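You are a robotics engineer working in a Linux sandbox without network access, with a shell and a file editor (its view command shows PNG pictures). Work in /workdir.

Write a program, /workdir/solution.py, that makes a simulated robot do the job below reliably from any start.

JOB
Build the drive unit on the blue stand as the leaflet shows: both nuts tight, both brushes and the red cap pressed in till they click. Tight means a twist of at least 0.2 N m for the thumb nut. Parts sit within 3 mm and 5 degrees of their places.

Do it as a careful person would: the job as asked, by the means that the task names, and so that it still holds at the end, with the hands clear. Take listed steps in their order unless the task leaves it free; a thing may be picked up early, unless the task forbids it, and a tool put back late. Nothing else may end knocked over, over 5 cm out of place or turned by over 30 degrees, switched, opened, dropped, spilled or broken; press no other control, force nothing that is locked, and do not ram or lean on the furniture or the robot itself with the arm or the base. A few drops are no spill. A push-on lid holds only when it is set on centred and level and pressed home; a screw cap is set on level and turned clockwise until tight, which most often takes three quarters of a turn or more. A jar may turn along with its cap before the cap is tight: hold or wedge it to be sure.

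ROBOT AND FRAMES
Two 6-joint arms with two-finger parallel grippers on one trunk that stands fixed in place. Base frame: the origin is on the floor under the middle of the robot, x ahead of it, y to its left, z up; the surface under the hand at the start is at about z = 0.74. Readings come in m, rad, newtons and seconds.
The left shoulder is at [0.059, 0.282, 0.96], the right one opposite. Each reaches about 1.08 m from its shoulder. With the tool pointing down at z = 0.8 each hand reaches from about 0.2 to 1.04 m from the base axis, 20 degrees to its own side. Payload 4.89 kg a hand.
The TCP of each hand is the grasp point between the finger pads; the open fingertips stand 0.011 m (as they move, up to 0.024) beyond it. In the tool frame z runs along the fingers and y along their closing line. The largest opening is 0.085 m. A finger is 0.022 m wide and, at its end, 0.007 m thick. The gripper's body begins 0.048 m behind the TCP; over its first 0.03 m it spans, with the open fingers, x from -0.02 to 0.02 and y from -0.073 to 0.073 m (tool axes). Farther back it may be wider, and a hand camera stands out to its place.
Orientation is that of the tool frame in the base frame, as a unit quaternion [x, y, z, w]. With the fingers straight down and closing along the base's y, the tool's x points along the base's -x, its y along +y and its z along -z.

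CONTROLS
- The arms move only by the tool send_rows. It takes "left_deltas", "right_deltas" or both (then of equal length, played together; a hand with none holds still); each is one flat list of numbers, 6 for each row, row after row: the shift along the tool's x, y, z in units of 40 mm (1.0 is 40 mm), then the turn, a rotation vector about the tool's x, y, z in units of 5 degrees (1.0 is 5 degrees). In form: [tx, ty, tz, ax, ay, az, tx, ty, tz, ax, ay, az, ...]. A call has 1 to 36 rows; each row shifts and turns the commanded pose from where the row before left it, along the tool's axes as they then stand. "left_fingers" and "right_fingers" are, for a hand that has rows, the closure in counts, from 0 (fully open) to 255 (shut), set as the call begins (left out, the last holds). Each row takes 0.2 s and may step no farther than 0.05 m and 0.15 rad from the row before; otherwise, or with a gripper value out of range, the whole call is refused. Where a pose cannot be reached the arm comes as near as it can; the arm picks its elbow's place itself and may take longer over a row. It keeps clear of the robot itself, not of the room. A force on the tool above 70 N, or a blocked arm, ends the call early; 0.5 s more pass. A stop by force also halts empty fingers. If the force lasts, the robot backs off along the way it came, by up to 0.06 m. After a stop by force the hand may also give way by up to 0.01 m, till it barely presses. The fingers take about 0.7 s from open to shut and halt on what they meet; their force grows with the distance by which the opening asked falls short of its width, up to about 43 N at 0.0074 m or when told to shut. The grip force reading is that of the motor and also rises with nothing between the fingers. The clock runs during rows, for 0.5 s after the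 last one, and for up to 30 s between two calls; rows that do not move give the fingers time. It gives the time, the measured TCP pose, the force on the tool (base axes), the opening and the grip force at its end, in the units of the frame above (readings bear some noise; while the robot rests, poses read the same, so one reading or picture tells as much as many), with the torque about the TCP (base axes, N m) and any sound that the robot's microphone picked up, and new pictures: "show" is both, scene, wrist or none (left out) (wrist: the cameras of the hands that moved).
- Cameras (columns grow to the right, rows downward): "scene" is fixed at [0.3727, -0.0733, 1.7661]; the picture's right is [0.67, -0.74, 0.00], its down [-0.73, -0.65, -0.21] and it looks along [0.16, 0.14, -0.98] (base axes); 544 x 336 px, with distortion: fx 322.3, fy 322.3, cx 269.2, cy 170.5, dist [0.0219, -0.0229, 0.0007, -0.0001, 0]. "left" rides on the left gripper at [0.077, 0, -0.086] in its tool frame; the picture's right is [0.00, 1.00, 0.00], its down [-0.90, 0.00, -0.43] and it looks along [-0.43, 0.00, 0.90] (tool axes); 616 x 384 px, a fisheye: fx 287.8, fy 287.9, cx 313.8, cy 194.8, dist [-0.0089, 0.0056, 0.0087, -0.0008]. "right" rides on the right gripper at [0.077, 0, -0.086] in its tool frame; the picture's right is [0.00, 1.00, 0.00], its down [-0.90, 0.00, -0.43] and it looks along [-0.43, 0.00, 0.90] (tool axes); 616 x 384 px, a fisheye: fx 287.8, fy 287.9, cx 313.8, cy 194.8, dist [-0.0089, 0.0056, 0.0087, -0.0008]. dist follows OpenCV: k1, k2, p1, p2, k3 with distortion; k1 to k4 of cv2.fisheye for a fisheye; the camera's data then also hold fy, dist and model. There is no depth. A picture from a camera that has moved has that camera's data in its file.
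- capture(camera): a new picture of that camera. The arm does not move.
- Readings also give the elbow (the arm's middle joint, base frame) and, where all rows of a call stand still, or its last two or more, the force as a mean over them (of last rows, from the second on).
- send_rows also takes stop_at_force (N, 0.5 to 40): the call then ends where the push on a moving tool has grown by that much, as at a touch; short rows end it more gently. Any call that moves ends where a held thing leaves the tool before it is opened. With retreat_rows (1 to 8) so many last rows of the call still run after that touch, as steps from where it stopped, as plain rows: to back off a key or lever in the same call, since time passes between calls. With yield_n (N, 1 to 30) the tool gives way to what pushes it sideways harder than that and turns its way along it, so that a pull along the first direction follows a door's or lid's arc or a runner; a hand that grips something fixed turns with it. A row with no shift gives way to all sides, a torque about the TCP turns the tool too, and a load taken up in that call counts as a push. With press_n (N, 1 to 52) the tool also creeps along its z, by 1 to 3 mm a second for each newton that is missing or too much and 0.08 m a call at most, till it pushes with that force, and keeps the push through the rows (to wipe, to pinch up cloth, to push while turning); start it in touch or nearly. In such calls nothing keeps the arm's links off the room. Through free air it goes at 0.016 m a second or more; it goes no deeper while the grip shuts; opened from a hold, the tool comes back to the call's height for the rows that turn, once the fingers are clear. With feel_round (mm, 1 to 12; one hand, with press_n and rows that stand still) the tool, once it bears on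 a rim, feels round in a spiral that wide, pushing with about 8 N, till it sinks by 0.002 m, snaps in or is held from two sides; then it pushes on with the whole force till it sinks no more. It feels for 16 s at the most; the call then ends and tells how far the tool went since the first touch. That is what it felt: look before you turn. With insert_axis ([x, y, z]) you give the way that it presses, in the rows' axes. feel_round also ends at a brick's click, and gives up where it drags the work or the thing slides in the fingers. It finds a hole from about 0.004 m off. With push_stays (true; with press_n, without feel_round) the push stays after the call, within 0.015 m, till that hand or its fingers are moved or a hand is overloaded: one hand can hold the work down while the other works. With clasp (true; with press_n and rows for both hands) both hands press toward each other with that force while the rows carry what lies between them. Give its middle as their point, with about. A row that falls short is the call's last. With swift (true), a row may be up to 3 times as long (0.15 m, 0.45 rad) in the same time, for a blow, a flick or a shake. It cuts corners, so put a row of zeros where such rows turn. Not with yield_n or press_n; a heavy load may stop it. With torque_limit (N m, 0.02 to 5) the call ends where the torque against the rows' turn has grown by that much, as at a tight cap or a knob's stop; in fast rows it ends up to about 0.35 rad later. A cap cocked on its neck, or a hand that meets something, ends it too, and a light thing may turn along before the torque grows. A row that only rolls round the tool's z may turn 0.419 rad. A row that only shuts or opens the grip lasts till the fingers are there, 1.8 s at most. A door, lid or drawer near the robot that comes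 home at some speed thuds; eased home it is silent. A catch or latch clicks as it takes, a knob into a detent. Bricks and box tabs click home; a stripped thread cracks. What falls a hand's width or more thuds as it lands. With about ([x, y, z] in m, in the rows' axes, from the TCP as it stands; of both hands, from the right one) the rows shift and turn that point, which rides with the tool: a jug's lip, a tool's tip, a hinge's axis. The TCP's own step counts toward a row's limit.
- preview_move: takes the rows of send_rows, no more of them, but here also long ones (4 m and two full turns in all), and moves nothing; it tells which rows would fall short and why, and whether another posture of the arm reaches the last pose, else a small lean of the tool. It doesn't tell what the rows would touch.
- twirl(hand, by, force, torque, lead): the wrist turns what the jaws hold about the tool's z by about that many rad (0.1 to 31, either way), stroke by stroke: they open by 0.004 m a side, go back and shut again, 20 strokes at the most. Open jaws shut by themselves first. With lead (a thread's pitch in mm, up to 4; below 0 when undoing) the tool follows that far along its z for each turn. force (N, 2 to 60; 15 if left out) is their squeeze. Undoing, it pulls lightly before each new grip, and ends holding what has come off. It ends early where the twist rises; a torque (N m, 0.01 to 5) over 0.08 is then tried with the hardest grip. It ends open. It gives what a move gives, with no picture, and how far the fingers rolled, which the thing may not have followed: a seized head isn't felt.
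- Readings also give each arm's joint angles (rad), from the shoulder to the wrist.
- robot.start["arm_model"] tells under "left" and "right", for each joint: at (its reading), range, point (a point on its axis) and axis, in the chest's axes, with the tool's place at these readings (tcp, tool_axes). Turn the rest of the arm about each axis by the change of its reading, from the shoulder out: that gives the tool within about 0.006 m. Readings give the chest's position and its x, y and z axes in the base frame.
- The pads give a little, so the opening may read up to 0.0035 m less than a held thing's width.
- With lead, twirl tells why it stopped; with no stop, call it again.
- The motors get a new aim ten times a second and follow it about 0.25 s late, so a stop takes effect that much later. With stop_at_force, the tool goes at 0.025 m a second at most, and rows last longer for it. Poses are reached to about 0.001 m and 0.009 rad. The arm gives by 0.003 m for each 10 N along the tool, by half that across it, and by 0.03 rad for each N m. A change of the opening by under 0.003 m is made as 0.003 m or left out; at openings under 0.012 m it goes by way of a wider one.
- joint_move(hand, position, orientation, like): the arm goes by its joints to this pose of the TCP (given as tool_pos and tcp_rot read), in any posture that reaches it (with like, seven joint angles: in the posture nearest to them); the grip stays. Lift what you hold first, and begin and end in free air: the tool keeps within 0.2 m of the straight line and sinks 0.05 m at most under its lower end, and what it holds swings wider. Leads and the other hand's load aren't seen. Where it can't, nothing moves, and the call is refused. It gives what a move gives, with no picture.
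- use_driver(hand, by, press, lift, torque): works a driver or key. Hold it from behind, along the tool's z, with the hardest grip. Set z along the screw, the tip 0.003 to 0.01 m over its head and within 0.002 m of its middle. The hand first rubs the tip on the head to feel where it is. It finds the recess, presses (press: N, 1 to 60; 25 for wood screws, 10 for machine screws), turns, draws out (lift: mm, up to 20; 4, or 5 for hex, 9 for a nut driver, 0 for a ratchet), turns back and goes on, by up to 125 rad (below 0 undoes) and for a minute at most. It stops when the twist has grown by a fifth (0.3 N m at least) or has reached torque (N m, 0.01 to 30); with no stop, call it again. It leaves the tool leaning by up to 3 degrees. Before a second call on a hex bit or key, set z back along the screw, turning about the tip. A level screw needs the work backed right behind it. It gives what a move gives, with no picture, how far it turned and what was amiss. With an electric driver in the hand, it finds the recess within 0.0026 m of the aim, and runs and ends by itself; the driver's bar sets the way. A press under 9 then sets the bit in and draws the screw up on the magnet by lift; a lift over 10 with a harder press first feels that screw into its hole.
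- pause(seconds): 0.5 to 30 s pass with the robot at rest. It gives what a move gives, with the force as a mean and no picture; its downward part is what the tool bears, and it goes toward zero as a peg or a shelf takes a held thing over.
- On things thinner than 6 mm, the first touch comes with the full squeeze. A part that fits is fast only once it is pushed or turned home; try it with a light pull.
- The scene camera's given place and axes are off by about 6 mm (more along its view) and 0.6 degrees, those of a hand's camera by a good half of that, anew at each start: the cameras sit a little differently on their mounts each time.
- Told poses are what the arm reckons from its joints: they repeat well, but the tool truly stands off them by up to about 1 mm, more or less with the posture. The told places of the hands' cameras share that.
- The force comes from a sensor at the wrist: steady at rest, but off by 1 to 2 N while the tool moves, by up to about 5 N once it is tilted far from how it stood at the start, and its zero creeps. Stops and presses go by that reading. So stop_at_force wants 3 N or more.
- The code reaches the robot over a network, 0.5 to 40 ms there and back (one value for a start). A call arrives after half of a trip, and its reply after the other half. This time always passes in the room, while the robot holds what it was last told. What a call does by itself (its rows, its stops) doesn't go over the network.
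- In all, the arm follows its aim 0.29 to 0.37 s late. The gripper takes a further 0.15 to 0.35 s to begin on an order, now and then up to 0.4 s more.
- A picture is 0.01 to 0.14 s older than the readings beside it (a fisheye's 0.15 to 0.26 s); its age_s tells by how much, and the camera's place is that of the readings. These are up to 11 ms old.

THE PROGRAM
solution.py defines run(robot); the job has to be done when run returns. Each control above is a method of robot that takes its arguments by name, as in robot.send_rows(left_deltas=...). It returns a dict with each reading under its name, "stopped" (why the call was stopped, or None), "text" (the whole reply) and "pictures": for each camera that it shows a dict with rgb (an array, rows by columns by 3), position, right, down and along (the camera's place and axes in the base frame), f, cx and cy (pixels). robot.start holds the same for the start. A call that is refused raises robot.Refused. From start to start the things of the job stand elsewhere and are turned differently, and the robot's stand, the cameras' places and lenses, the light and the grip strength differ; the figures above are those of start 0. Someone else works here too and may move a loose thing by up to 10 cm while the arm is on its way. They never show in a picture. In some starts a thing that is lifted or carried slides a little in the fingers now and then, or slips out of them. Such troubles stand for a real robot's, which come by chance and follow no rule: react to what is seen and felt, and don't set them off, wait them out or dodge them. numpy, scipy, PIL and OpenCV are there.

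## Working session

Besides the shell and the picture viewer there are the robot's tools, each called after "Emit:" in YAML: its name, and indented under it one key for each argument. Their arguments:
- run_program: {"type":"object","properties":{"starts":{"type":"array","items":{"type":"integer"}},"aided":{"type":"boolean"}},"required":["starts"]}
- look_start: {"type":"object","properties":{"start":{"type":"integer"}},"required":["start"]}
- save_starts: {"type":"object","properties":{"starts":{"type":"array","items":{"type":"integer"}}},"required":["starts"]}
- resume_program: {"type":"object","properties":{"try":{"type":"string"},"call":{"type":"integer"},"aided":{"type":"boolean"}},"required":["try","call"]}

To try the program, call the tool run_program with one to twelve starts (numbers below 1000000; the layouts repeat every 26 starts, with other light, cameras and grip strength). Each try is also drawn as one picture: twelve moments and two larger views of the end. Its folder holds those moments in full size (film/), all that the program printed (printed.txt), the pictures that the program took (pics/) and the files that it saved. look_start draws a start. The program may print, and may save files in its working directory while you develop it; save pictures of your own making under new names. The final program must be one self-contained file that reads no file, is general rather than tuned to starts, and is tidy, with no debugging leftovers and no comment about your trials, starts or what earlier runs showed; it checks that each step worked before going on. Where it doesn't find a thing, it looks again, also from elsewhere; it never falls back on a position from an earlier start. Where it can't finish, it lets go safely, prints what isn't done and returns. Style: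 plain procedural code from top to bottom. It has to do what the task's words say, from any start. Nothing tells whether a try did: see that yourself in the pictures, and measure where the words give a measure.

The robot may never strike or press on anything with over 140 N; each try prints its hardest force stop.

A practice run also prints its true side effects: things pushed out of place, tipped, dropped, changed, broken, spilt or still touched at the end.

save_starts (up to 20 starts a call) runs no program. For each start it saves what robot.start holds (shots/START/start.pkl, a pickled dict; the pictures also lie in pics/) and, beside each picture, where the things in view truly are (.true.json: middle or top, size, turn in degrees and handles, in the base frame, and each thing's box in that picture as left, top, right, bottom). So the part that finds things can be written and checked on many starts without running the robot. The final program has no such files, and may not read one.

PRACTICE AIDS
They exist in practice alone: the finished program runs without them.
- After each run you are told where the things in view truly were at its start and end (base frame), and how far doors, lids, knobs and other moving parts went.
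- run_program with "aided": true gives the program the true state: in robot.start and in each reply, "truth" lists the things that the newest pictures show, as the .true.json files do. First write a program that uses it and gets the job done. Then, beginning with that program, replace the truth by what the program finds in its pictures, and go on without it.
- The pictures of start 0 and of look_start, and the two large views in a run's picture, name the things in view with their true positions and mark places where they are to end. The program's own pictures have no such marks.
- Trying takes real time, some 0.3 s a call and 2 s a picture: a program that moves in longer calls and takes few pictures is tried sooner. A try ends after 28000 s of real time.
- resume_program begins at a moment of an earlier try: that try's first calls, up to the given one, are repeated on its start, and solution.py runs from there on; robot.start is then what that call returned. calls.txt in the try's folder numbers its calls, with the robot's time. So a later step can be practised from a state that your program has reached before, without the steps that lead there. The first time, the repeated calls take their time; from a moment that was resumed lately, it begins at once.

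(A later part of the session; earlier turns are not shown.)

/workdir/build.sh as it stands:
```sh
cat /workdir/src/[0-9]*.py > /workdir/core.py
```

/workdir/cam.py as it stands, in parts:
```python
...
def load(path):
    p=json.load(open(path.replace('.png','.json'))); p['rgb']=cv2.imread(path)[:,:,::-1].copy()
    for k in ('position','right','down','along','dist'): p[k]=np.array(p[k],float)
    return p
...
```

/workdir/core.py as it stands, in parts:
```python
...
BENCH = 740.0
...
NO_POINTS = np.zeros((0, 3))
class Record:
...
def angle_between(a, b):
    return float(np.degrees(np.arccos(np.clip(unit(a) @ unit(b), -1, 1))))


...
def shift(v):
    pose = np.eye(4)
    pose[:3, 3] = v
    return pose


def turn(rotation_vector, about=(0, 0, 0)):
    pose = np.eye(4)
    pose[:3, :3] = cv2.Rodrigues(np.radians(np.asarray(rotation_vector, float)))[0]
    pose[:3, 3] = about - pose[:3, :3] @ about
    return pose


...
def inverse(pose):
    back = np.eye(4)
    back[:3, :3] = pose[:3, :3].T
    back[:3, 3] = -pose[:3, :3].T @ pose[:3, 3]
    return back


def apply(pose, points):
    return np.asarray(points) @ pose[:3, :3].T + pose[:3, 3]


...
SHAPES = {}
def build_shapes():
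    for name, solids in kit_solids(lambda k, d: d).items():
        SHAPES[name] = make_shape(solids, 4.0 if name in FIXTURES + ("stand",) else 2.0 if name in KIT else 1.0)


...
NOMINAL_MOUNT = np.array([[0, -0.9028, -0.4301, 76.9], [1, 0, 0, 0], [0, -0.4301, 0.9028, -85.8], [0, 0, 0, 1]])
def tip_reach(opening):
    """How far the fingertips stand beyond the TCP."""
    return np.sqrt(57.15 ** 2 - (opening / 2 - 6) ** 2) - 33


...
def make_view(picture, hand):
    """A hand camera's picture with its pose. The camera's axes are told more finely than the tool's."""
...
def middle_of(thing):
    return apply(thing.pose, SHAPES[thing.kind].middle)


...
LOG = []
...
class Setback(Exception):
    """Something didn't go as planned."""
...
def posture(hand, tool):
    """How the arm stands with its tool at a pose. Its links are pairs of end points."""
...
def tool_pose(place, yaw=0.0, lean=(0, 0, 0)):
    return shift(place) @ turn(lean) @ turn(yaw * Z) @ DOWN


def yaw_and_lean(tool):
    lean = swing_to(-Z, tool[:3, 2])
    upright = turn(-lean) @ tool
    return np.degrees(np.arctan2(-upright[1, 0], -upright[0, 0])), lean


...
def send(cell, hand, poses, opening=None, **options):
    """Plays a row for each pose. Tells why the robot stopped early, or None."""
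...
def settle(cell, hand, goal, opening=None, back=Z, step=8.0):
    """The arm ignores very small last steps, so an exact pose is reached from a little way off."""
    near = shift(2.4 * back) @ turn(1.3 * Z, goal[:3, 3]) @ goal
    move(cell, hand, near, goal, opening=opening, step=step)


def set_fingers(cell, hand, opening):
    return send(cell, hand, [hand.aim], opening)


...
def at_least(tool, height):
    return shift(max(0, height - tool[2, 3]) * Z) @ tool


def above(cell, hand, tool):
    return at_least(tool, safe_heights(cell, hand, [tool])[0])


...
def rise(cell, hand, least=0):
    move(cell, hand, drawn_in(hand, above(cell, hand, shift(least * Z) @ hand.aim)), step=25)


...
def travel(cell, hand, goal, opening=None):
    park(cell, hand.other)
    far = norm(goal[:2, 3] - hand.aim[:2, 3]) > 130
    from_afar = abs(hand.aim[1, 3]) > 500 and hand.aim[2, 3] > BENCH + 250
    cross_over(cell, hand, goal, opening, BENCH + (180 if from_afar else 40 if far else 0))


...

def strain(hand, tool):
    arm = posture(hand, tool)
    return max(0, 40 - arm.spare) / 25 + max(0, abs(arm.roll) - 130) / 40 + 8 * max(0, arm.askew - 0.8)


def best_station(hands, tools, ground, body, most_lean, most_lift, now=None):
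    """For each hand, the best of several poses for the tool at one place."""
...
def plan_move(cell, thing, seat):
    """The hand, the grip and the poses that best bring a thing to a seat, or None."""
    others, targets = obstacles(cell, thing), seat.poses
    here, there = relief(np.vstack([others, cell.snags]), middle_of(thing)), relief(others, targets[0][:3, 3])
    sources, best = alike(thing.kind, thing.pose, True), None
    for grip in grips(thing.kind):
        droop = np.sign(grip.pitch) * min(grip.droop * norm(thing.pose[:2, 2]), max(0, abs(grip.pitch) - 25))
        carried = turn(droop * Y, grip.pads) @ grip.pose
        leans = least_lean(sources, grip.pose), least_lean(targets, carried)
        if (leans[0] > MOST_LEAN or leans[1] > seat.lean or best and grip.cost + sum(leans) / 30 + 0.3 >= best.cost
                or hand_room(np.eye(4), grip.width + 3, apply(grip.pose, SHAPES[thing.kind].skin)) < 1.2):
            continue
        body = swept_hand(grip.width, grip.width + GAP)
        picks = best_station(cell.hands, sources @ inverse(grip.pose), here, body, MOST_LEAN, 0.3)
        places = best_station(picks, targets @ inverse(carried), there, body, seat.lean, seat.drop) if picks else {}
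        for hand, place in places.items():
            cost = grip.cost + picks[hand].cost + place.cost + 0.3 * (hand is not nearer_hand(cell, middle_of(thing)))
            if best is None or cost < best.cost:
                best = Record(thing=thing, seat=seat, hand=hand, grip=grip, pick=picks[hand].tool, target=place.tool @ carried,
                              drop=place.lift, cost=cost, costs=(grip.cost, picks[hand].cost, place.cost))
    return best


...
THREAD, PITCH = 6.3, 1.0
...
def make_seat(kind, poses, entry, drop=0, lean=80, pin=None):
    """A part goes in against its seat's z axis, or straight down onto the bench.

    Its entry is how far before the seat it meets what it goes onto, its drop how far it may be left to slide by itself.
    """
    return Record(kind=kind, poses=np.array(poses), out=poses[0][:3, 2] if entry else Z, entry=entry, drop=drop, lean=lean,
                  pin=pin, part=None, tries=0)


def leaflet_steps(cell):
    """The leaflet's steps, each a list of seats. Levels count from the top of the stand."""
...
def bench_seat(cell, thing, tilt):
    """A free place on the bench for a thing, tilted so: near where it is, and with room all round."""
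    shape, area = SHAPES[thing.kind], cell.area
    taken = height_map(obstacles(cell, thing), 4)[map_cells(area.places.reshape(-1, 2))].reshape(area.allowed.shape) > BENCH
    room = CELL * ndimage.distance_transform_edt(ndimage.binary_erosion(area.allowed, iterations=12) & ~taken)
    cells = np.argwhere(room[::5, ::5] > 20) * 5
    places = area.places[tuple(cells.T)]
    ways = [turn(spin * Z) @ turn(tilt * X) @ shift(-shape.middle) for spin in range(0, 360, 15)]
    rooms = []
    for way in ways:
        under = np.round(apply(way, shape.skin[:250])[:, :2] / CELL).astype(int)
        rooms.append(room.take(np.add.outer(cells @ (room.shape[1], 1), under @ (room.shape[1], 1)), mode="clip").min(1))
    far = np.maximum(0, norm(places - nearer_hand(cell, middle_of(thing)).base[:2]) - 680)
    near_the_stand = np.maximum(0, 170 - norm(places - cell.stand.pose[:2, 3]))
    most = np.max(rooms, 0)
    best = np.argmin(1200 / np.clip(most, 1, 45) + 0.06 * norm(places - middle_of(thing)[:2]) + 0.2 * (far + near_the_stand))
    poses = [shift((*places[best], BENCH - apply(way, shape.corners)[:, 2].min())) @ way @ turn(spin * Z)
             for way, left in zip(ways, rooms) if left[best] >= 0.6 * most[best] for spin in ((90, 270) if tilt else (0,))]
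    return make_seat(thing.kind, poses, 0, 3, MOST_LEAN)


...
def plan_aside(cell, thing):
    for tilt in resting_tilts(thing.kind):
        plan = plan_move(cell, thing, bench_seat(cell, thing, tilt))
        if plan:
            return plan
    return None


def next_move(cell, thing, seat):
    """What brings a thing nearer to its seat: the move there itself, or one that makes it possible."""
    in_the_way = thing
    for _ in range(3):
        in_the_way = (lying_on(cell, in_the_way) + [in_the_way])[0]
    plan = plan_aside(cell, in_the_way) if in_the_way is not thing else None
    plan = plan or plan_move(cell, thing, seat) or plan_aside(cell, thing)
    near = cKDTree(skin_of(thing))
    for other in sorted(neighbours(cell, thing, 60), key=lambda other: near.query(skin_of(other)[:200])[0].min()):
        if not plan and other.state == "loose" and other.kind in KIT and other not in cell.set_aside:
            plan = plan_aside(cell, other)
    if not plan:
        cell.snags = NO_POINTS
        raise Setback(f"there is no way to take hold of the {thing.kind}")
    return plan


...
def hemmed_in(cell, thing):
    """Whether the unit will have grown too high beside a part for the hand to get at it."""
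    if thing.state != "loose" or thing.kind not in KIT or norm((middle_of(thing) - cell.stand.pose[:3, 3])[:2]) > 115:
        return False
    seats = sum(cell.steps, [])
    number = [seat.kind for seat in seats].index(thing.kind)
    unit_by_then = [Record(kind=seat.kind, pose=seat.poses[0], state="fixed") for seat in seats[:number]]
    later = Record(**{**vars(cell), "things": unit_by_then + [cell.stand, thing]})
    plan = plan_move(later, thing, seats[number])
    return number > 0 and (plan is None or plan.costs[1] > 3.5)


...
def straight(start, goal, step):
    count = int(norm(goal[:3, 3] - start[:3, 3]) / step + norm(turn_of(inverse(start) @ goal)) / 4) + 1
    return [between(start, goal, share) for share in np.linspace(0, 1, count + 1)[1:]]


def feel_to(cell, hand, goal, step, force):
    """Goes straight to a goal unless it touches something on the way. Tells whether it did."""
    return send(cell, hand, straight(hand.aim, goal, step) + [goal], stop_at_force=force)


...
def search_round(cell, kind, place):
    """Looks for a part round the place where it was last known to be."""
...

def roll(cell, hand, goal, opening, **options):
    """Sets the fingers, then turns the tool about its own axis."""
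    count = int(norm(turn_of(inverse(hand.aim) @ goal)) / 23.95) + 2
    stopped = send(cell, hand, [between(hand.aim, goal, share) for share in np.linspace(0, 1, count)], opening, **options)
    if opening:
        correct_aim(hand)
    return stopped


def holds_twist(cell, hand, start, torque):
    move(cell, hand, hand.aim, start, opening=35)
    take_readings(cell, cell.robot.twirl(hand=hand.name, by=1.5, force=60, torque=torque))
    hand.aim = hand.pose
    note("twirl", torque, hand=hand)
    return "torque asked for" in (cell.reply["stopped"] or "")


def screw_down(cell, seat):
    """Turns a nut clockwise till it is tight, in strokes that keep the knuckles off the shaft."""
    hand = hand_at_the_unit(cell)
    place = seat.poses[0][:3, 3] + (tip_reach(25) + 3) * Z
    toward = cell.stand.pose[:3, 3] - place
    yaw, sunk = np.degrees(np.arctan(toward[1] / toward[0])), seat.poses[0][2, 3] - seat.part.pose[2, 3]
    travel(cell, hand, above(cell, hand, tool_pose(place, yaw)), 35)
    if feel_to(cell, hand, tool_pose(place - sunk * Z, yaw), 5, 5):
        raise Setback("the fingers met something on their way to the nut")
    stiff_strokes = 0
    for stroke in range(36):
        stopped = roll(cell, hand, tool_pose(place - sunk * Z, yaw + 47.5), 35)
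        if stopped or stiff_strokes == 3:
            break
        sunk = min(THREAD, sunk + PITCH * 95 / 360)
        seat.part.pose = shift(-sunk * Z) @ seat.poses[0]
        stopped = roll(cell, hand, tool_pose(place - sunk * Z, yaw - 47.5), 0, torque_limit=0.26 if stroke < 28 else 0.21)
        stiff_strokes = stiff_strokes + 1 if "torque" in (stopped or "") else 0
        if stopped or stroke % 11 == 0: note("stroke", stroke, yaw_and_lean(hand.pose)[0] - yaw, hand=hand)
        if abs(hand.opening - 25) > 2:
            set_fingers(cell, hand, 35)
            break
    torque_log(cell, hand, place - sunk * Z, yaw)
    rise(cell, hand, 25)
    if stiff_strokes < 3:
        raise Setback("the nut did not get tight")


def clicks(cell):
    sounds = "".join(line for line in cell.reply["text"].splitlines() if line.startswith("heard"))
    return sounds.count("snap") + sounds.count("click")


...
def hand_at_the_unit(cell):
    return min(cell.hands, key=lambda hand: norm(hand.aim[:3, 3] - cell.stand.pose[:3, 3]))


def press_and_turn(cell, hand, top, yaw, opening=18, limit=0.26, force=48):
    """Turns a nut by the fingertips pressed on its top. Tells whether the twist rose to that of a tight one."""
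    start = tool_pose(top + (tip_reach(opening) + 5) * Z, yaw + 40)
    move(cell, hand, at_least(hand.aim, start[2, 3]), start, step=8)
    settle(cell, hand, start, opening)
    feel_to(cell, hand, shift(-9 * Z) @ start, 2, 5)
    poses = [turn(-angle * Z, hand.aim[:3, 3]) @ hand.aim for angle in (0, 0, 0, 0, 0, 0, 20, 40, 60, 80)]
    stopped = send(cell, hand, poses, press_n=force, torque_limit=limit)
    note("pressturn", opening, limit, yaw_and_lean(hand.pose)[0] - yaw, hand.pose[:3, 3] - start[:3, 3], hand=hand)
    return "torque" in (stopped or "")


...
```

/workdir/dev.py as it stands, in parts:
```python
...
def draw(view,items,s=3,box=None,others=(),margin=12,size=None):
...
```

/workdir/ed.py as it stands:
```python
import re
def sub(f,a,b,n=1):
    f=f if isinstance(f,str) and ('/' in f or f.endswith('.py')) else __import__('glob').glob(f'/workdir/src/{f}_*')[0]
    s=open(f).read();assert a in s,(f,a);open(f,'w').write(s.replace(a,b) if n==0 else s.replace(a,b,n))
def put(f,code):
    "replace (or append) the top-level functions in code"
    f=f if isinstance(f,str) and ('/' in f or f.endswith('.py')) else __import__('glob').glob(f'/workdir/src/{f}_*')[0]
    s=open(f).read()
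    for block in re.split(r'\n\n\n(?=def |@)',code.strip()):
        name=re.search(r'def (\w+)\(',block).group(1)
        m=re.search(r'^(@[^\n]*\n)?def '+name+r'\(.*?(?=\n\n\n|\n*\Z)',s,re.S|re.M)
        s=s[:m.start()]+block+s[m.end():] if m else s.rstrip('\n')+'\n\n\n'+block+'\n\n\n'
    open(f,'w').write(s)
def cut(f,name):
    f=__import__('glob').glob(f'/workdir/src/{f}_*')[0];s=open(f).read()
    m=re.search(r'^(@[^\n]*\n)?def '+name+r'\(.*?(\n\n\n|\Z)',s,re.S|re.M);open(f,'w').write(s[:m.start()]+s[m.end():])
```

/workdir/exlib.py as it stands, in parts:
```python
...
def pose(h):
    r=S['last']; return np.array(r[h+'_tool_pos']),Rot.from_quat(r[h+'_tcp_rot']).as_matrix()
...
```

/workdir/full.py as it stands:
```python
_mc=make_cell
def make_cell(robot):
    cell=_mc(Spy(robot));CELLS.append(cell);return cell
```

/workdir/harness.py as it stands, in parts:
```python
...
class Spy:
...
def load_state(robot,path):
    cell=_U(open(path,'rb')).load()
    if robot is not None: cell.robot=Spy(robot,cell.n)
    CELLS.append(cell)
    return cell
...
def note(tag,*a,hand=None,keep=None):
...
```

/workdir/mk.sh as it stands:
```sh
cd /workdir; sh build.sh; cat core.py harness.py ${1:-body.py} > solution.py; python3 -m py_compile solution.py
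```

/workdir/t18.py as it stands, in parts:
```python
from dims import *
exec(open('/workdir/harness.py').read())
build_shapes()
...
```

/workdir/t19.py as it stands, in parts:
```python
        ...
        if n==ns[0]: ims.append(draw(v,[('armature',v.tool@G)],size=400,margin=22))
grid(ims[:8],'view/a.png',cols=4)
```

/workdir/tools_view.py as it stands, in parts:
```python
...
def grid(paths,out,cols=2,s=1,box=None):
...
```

```bash
cd /workdir; cat > e.py <<'E'
from ed import *
put(75,'''
def strain(hand, tool):
    arm = posture(hand, tool)
    return (max(0, 40 - arm.spare) / 25 + max(0, abs(arm.roll) - 130) / 40 + 8 * max(0, arm.askew - 0.8)
            + 7 * max(0, hand.side * tool[1, 2] - 0.55))
''')
put(78,'''
def plan_for(cell, thing, seat):
    """The move to the seat, unless the thing can be gripped with much more room for setting it aside first."""
    direct = plan_move(cell, thing, seat)
    if direct and (direct.pick_cost < 4.5 or thing in cell.set_aside):
        return direct
    aside = plan_aside(cell, thing)
    return direct if direct and not (aside and aside.pick_cost < direct.pick_cost - 2.5) else aside
''')
sub(78,"plan = plan or plan_move(cell, thing, seat) or plan_aside(cell, thing)","plan = plan or plan_for(cell, thing, seat)")
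sub(78,"plan.costs[1] > 3.5","plan.pick_cost > 3.5")
sub(75,"drop=place.lift, cost=cost, costs=","drop=place.lift, cost=cost, pick_cost=picks[hand].cost, costs=")
cut(87,'holds_twist');cut(87,'press_and_turn');cut(87,'screw_down')
sub(87,'''def clicks(cell):''','''def turn_by_the_rim(cell, hand, seat, yaw):
    """Turns a nut clockwise in strokes that keep the knuckles off the shaft. Tells whether it got tight."""
    def tool(angle):
        return tool_pose(seat.part.pose[:3, 3] + (tip_reach(25) + 3) * Z, yaw + angle)

    travel(cell, hand, above(cell, hand, tool(0)), 35)
    if feel_to(cell, hand, tool(0), 5, 5):
        raise Setback("the fingers met something on their way to the nut")
    stiff_strokes, last_stroke = 0, max(28, seat.strokes + 8)
    while not roll(cell, hand, tool(STROKE / 2), 35) and stiff_strokes < 3 and (stiff_strokes or seat.strokes < last_stroke):
        seat.strokes += 1
        seat.part.pose = shift(-min(THREAD, PITCH * seat.strokes * STROKE / 360) * Z) @ seat.poses[0]
        stopped = roll(cell, hand, tool(-STROKE / 2), 0, torque_limit=twist_wanted(seat))
        stiff_strokes = stiff_strokes + 1 if "torque" in (stopped or "") else 0
        if stopped or seat.strokes > 20 or seat.strokes % 10 == 1: note("stroke", seat.strokes, yaw_and_lean(hand.pose)[0] - yaw, hand=hand)
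        if abs(hand.opening - 25) > 2:
            set_fingers(cell, hand, 35)
            raise Setback("the fingers missed the nut")
    rise(cell, hand, 25)
    return stiff_strokes == 3


def turn_by_the_top(cell, hand, seat, yaw):
    """Where the pads slip on a nut's rim, the fingertips pressed on its top give more twist. Tells whether it got tight."""
    start = tool_pose(seat.part.pose[:3, 3] + (SHAPES["nut"].high[2] + tip_reach(17) + 5) * Z, yaw + 40)
    stiff_strokes = 0
    for _ in range(5):
        settle(cell, hand, start, 17)
        feel_to(cell, hand, shift(-9 * Z) @ start, 2, 5)
        poses = [turn(-angle * Z, hand.aim[:3, 3]) @ hand.aim for angle in 6 * [0] + [16, 32, 48, 64, 80]]
        stiff_strokes += "torque" in (send(cell, hand, poses, press_n=48, torque_limit=twist_wanted(seat)) or "")
        note("pressturn", yaw_and_lean(hand.pose)[0] - yaw, hand.pose[:3, 3] - start[:3, 3], hand=hand)
        send(cell, hand, straight(hand.aim, at_least(hand.aim, start[2, 3] + 6), 4))
        if stiff_strokes == 2:
            break
    rise(cell, hand, 25)
    return stiff_strokes == 2


def twist_wanted(seat):
    """A good deal more than it takes to count as tight, or just over that once the fingers have failed to give more."""
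    return 0.26 if seat.strokes <= 32 else 0.21


def screw_down(cell, seat):
    hand, toward = hand_at_the_unit(cell), (cell.stand.pose - seat.poses[0])[:3, 3]
    yaw = np.degrees(np.arctan(toward[1] / toward[0]))
    if not (turn_by_the_rim(cell, hand, seat, yaw) or turn_by_the_top(cell, hand, seat, yaw)):
        raise Setback("the nut did not get tight")


def clicks(cell):''')
sub(87,'''def roll(''','''STROKE = 95


def roll(''')
sub(78,"pin=pin, part=None, tries=0)","pin=pin, part=None, tries=0, strokes=0)")
sub('harness.py',"    if robot is not None: cell.robot=Spy(robot,cell.n)","    for k,v in dict(snags=NO_POINTS,last_stop=np.zeros(3),mirages=[]).items(): cell.__dict__.setdefault(k,v)\n    if robot is not None: cell.robot=Spy(robot,cell.n)")
E
python3 e.py; sh build.sh; cat cam.py | head -30; ls runs/028_start27/pics | grep png | sed -n 40,60p | tr '\n' ' '; cat runs/028_start27/pics/$(ls runs/028_start27/pics | grep json | sed -n 50p) | head -c 700
```

```text
import numpy as np, cv2
def K(p): return np.array([[p['f'],0,p['cx']],[0,p.get('fy',p['f']),p['cy']],[0,0,1.]])
def Rc(p): return np.array([p['right'],p['down'],p['along']],float).T
def rays(p,uv):
    uv=np.array(uv,float).reshape(-1,1,2)
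    if p['model']=='fisheye': n=cv2.fisheye.undistortPoints(uv,K(p),np.array(p['dist'],float))
    else: n=cv2.undistortPoints(uv,K(p),np.array(p['dist'],float))
    d=np.c_[n.reshape(-1,2),np.ones(len(n))]@Rc(p).T
    return d/np.linalg.norm(d,axis=1,keepdims=True)
def onz(p,uv,z):
    d=rays(p,uv);o=np.array(p['position'])
    return o+d*((z-o[2])/d[:,2:3])
def proj(p,X):
    Xc=(np.array(X,float).reshape(-1,3)-p['position'])@Rc(p)
    if p['model']=='fisheye': return cv2.fisheye.projectPoints(Xc.reshape(-1,1,3),np.zeros(3),np.zeros(3),K(p),np.array(p['dist'],float))[0].reshape(-1,2)
    return cv2.projectPoints(Xc,np.zeros(3),np.zeros(3),K(p),np.array(p['dist'],float))[0].reshape(-1,2)
import json,glob
def load(path):
    p=json.load(open(path.replace('.png','.json'))); p['rgb']=cv2.imread(path)[:,:,::-1].copy()
    for k in ('position','right','down','along','dist'): p[k]=np.array(p[k],float)
    return p
def warp(p,o,ex,ey,w,h):
    g=np.mgrid[0:h,0:w].reshape(2,-1).T
    X=np.array(o)+g[:,1:2]*np.array(ex)+g[:,0:1]*np.array(ey)
    uv=proj(p,X).reshape(h,w,2).astype(np.float32)
    return cv2.remap(p['rgb'],uv[...,0],uv[...,1],cv2.INTER_CUBIC)
def dataset(i):
    d=glob.glob(f'/workdir/runs/00[567]_start{i}')[0]
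    f=[x for x in sorted(glob.glob(d+'/pics/*.png')) if '/000_' not in x]
    P=[load(x) for x in f]
095_right.png 099_left.png 101_left.png 104_left.png 118_left.png 120_left.png 122_left.png 124_left.png 127_left.png 129_left.png 135_left.png 137_left.png 139_left.png 142_left.png 144_left.png 146_left.png 148_left.png 150_left.png 152_left.png 155_left.png 157_left.png {"position": [0.3768, 0.4502, 1.0245], "right": [0.0002, 1.0, -0.0011], "down": [0.9036, 0.0003, 0.4284], "along": [0.4284, -0.0011, -0.9036], "f": 287.8, "cx": 313.8, "cy": 194.8, "fy": 287.9, "dist": [-0.0089, 0.0056, 0.0087, -0.0008], "model": "fisheye", "age_s": 0.191}
```

```bash
cd /workdir; cat >> dims.py <<'E'
def states(d): return sorted(glob.glob(f'/workdir/runs/{d}/state_*.pkl'),key=lambda s:int(s.split('_')[-1][:-4]))
def run_views(d,cell,a,b,opening=85):
    V=[]
    for f in sorted(glob.glob(f'/workdir/runs/{d}/pics/*.png')):
        n,h=os.path.basename(f)[:-4].split('_')
        if a<=int(n)<=b and h!='scene':
            p=cam.load(f);hand=cell.hands[h=='right'];R=cam.Rc(p)@NOMINAL_MOUNT[:3,:3].T
            V.append(make_view(p,Record(held=None,pose=shift(p['position']*1000-R@NOMINAL_MOUNT[:3,3]+hand.offset),opening=opening,tint=hand.tint,mount=hand.mount)))
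    return V
def replay_search(cell,kind,place,V):
    it=iter(V);lf=core.look_from;core.look_from=lambda *a,**k:next(it);core.note=lambda *a,**k:print(*a);core.LOG.clear()
    try: return core.search_round(cell,kind,np.array(place,float))
    finally: core.look_from=lf
E
cat > t21.py <<'E'
from dims import *
build_shapes();d='028_start27'
cell=load_state(None,states(d)[0]);os.system(f'ls runs/{d}/pics | grep png | sed -n 36,50p | tr "\\n" " "; sed -n 84,112p runs/{d}/calls.txt | cut -c1-40 | tr "\\n" ";"')
V=run_views(d,cell,122,129);print(len(V));t=time.time()
F=replay_search(cell,'shield',(615,49.7,860),V);print(time.time()-t,[(middle_of(o).round(),round(o.score,2)) for o in core.LOG[0][1]])
if F:
    grid([draw(v,[('shield',F[0].pose)],size=400) for v in V],'view/a.png',cols=4)
    cell.steps=leaflet_steps(cell);p=next_move(cell,F[0],cell.steps[0][0]);print(p.seat is cell.steps[0][0],p.grip.pitch,p.costs,p.pick[:3,2],p.pick[:3,3])
E
python3 t21.py
```

```text
086_right.png 088_right.png 091_right.png 093_right.png 095_right.png 099_left.png 101_left.png 104_left.png 118_left.png 120_left.png 122_left.png 124_left.png 127_left.png 129_left.png 135_left.png 84 172.7 s capture;85 174.4 s send_rows;86 176.2 s send_rows;87 177.4 s send_rows;88 179.0 s send_rows;89 180.7 s send_rows;90 181.9 s send_rows;91 183.2 s send_rows;92 184.7 s pause;93 185.9 s send_rows;94 187.3 s send_rows;95 192.8 s send_rows;96 192.8 s capture;97 195.9 s send_rows;98 195.9 s capture;99 198.4 s send_rows;100 198.4 s capture;101 200.7 s send_rows;102 200.7 s capture;103 203.0 s send_rows;104 203.0 s capture;105 205.3 s send_rows;106 205.3 s capture;107 224.1 s send_rows;108 225.3 s send_rows;109 226.3 s pause;110 229.8 s send_rows;111 229.8 s capture;112 232.1 s send_rows;4
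search shield [(array([635., 186., 757.]), np.float64(0.62), 99)]
10.280186891555786 [(array([708.,  66., 821.]), np.float64(0.23)), (array([635., 186., 757.]), np.float64(0.62)), (array([663., 151., 803.]), np.float64(0.25)), (array([615., 133., 768.]), np.float64(0.15)), (array([553., 123., 768.]), np.float64(0.2)), (array([754.,  74., 768.]), np.float64(0.22)), (array([717.,  20., 803.]), np.float64(0.05))]
False -90 (np.float64(1.5), np.float64(0.026453087313573383), np.float64(7.347880794884119e-16)) [ 0.01  0.   -1.  ] [569.4  127.37 781.25]
```

View /workdir/view/a.png

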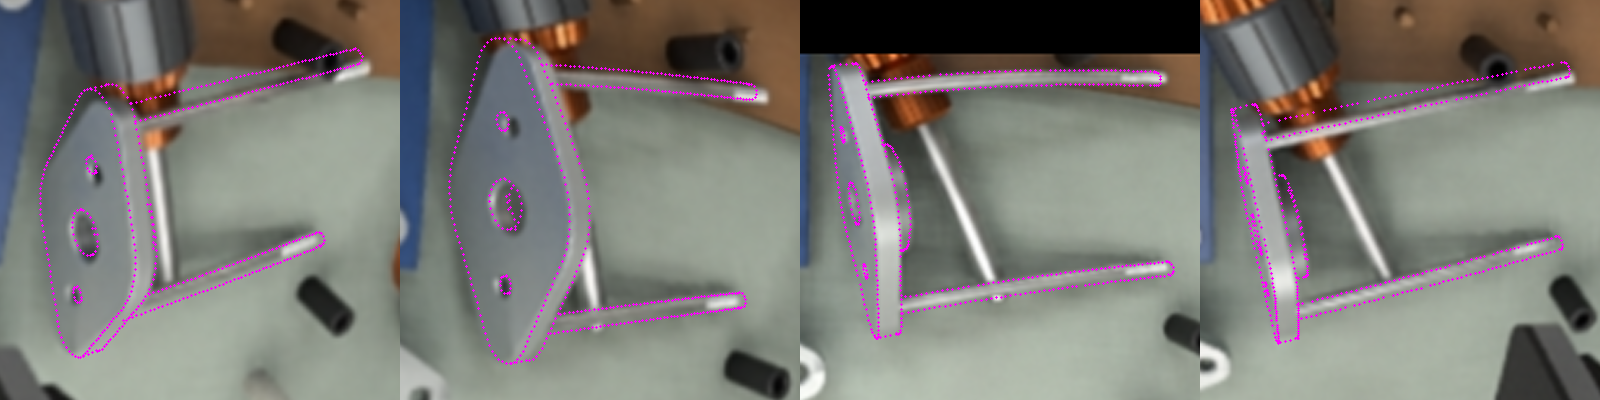

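```bash
cd /workdir; cat > t22.py <<'E'
from dims import *
import sys
build_shapes();rng=np.random.default_rng(1)
CASES={'shield':[(101.6,90)],'field':[(90,59),(90,90),(180,0)],'bracket':[(180,0),(90,62),(100,90),(22,0),(165,0)],'bearing':[(90,0)],'washer':[(0,0),(90,0)],'nut':[(180,0),(50,0),(90,0)],'brush':[(90,0),(180,0)],'fan':[(180,0),(90,0)],'pulley':[(90,0)],'cap':[(90,0),(180,0)],'collar':[(90,0)],'long sleeve':[(90,0)]}
for kind in sys.argv[1:] or CASES:
  for tilt,spin in CASES[kind]:
    out=[];t=time.time()
    for trial in range(3):
        cell=load_state(None,f'cells/{(0,1,20)[trial]}.pkl');cell.steps=leaflet_steps(cell);cell.set_aside=[]
        for seat in sum(cell.steps,[]):
            th=[t for t in cell.things if t.kind==seat.kind and t.state=='loose'][0]
            if seat.kind==kind: break
            th.pose=seat.poses[0];th.state='fixed'
        place=bench_seat(cell,th,0).poses[0][:3,3];way=turn((rng.uniform(0,120)+120*trial)*Z)@turn(tilt*X)@turn(spin*Z)@shift(-SHAPES[kind].middle)
        th.pose=shift((*place[:2],BENCH-apply(way,SHAPES[kind].corners)[:,2].min()))@way;s=''
        for n in range(4):
            try: p=next_move(cell,th,seat)
            except Setback: s+='FAIL';break
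            if p.thing is not th: s+='OTHER';break
            s+=f"p{p.grip.pitch}/{angle_between(p.pick[:3,2],-Z):.0f}/{angle_between((p.target@inverse(p.grip.pose))[:3,2],-Z):.0f}"+(' OK' if p.seat is seat else f'>t{angle_between(p.target[:3,2],Z):.0f} ')
            th.pose=p.target;cell.set_aside.append(th)
            if p.seat is seat: break
        out.append(s)
    print(kind,tilt,spin,' | '.join(out),f'{time.time()-t:.0f}s',flush=True)
E
timeout 550 python3 t22.py
```

```text
shield 101.6 90 p-45/57/45 OK | p-60/42/60 OK | p60/42/60 OK 2s
field 90 59 p-75/34/75 OK | p75/34/75 OK | p-75/34/75 OK 7s
field 90 90 FAIL | FAIL | FAIL 3s
field 180 0 p0/0/0 OK | p0/0/0 OK | p0/0/0 OK 1s
bracket 180 0 FAIL | FAIL | FAIL 5s
bracket 90 62 p-45/54/45 OK | p-60/44/60 OK | p45/54/45 OK 4s
bracket 100 90 FAIL | FAIL | FAIL 3s
bracket 22 0 p-30/8/30 OK | p-30/8/30 OK | p-30/8/30 OK 2s
bracket 165 0 FAIL | FAIL | FAIL 3s
bearing 90 0 p-45/45/45 OK | p45/45/45 OK | p-45/45/45 OK 26s
washer 0 0 p0/0/0 OK | p0/0/0 OK | p0/0/0 OK 6s
washer 90 0 p-30/60/30 OK | p-90/0/0>t90 p-30/60/30 OK | p-90/0/0>t90 p-30/60/30 OK 16s
nut 180 0 p-135/45/45>t90 p-60/30/60 OK | p-135/45/45>t90 p-30/60/30 OK | p135/45/45>t90 p45/45/45 OK 33s
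nut 50 0 p0/50/0 OK | p15/35/15 OK | p15/35/15 OK 2s
nut 90 0 p-60/30/60 OK | p45/45/45 OK | p60/30/60 OK 10s
brush 90 0 p-90/0/0 OK | p90/0/0 OK | p90/0/0 OK 3s
brush 180 0 p150/30/60>t90 p90/0/0 OK | p150/30/60>t90 p90/0/0 OK | p150/30/60>t90 p90/0/0 OK 17s
fan 180 0 p-120/60/30>t90 p-30/60/30 OK | p-120/60/30>t90 p-75/15/75 OK | p-120/60/30>t90 p-45/45/45 OK 6s
fan 90 0 p-30/60/30 OK | p-45/52/45 OK | p-60/30/60 OK 3s
pulley 90 0 p75/15/75 OK | p-45/45/45 OK | p75/15/75 OK 16s
cap 90 0 p-75/15/75 OK | p-75/15/75 OK | p75/15/75 OK 11s
cap 180 0 p-120/60/30>t90 p-75/15/75 OK | p-120/60/30>t90 p-75/15/75 OK | p-120/60/30>t90 p-75/15/75 OK 18s
collar 90 0 p45/45/45 OK | p-45/45/45 OK | p-45/45/45 OK 17s
long sleeve 90 0 p75/15/75 OK | p75/15/75 OK | p75/15/75 OK 10s
```

```bash
cd /workdir; cat > e.py <<'E'
from ed import *
sub(78,'''    poses = [shift((*places[best], BENCH - apply(way, shape.corners)[:, 2].min())) @ way @ turn(spin * Z)
             for way, left in zip(ways, rooms) if left[best] >= 0.6 * most[best] for spin in ((90, 270) if tilt else (0,))]
''','''    spins = (0,) if not tilt else (61, 119, 241, 299) if thing.kind in ("field", "bracket") else (90, 270)
    ways = [way @ turn(spin * Z) for way, left in zip(ways, rooms) if left[best] >= 0.6 * most[best] for spin in spins]
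    poses = [shift((*places[best], BENCH - apply(way, shape.corners)[:, 2].min())) @ way for way in ways]
''')
E
python3 e.py; timeout 200 python3 t22.py bracket; cp full.py body.py; sh mk.sh; python3 t11.py 19 3; (nohup sh all11.sh > /tmp/all11.txt 2>&1 &) ; cat all11.sh
```

```text
bracket 180 0 p-120/60/43>t90 p-45/54/45 OK | p-120/60/43>t90 p-45/54/45 OK | FAIL 9s
bracket 90 62 p-60/44/60 OK | p-45/54/45 OK | p-45/54/45 OK 4s
bracket 100 90 FAIL | FAIL | FAIL 4s
bracket 22 0 p-30/8/30 OK | p-30/8/30 OK | p-30/8/30 OK 2s
bracket 165 0 p135/32/54>t90 p45/54/45 OK | p135/32/54>t90 p-45/54/45 OK | p135/32/54>t90 p-45/54/45 OK 9s
19 43s CLEAR nut [-35.  34.] p-30 w25 c2.7; ASIDE(armature) armature r p-90 w39 lean6 c0.3/0.2
3 35s 
cd /workdir; sh build.sh; (python3 t11.py $(seq 0 2 25) > /tmp/a.txt 2>&1 & sleep 2; python3 t11.py $(seq 1 2 25) > /tmp/b.txt 2>&1; wait); sort -s -n /tmp/a.txt /tmp/b.txt
```

```bash
cd /workdir; python3 -m pyflakes solution.py 2>/dev/null | head; python3 -c "import solution"
```

```text
(no output)
```

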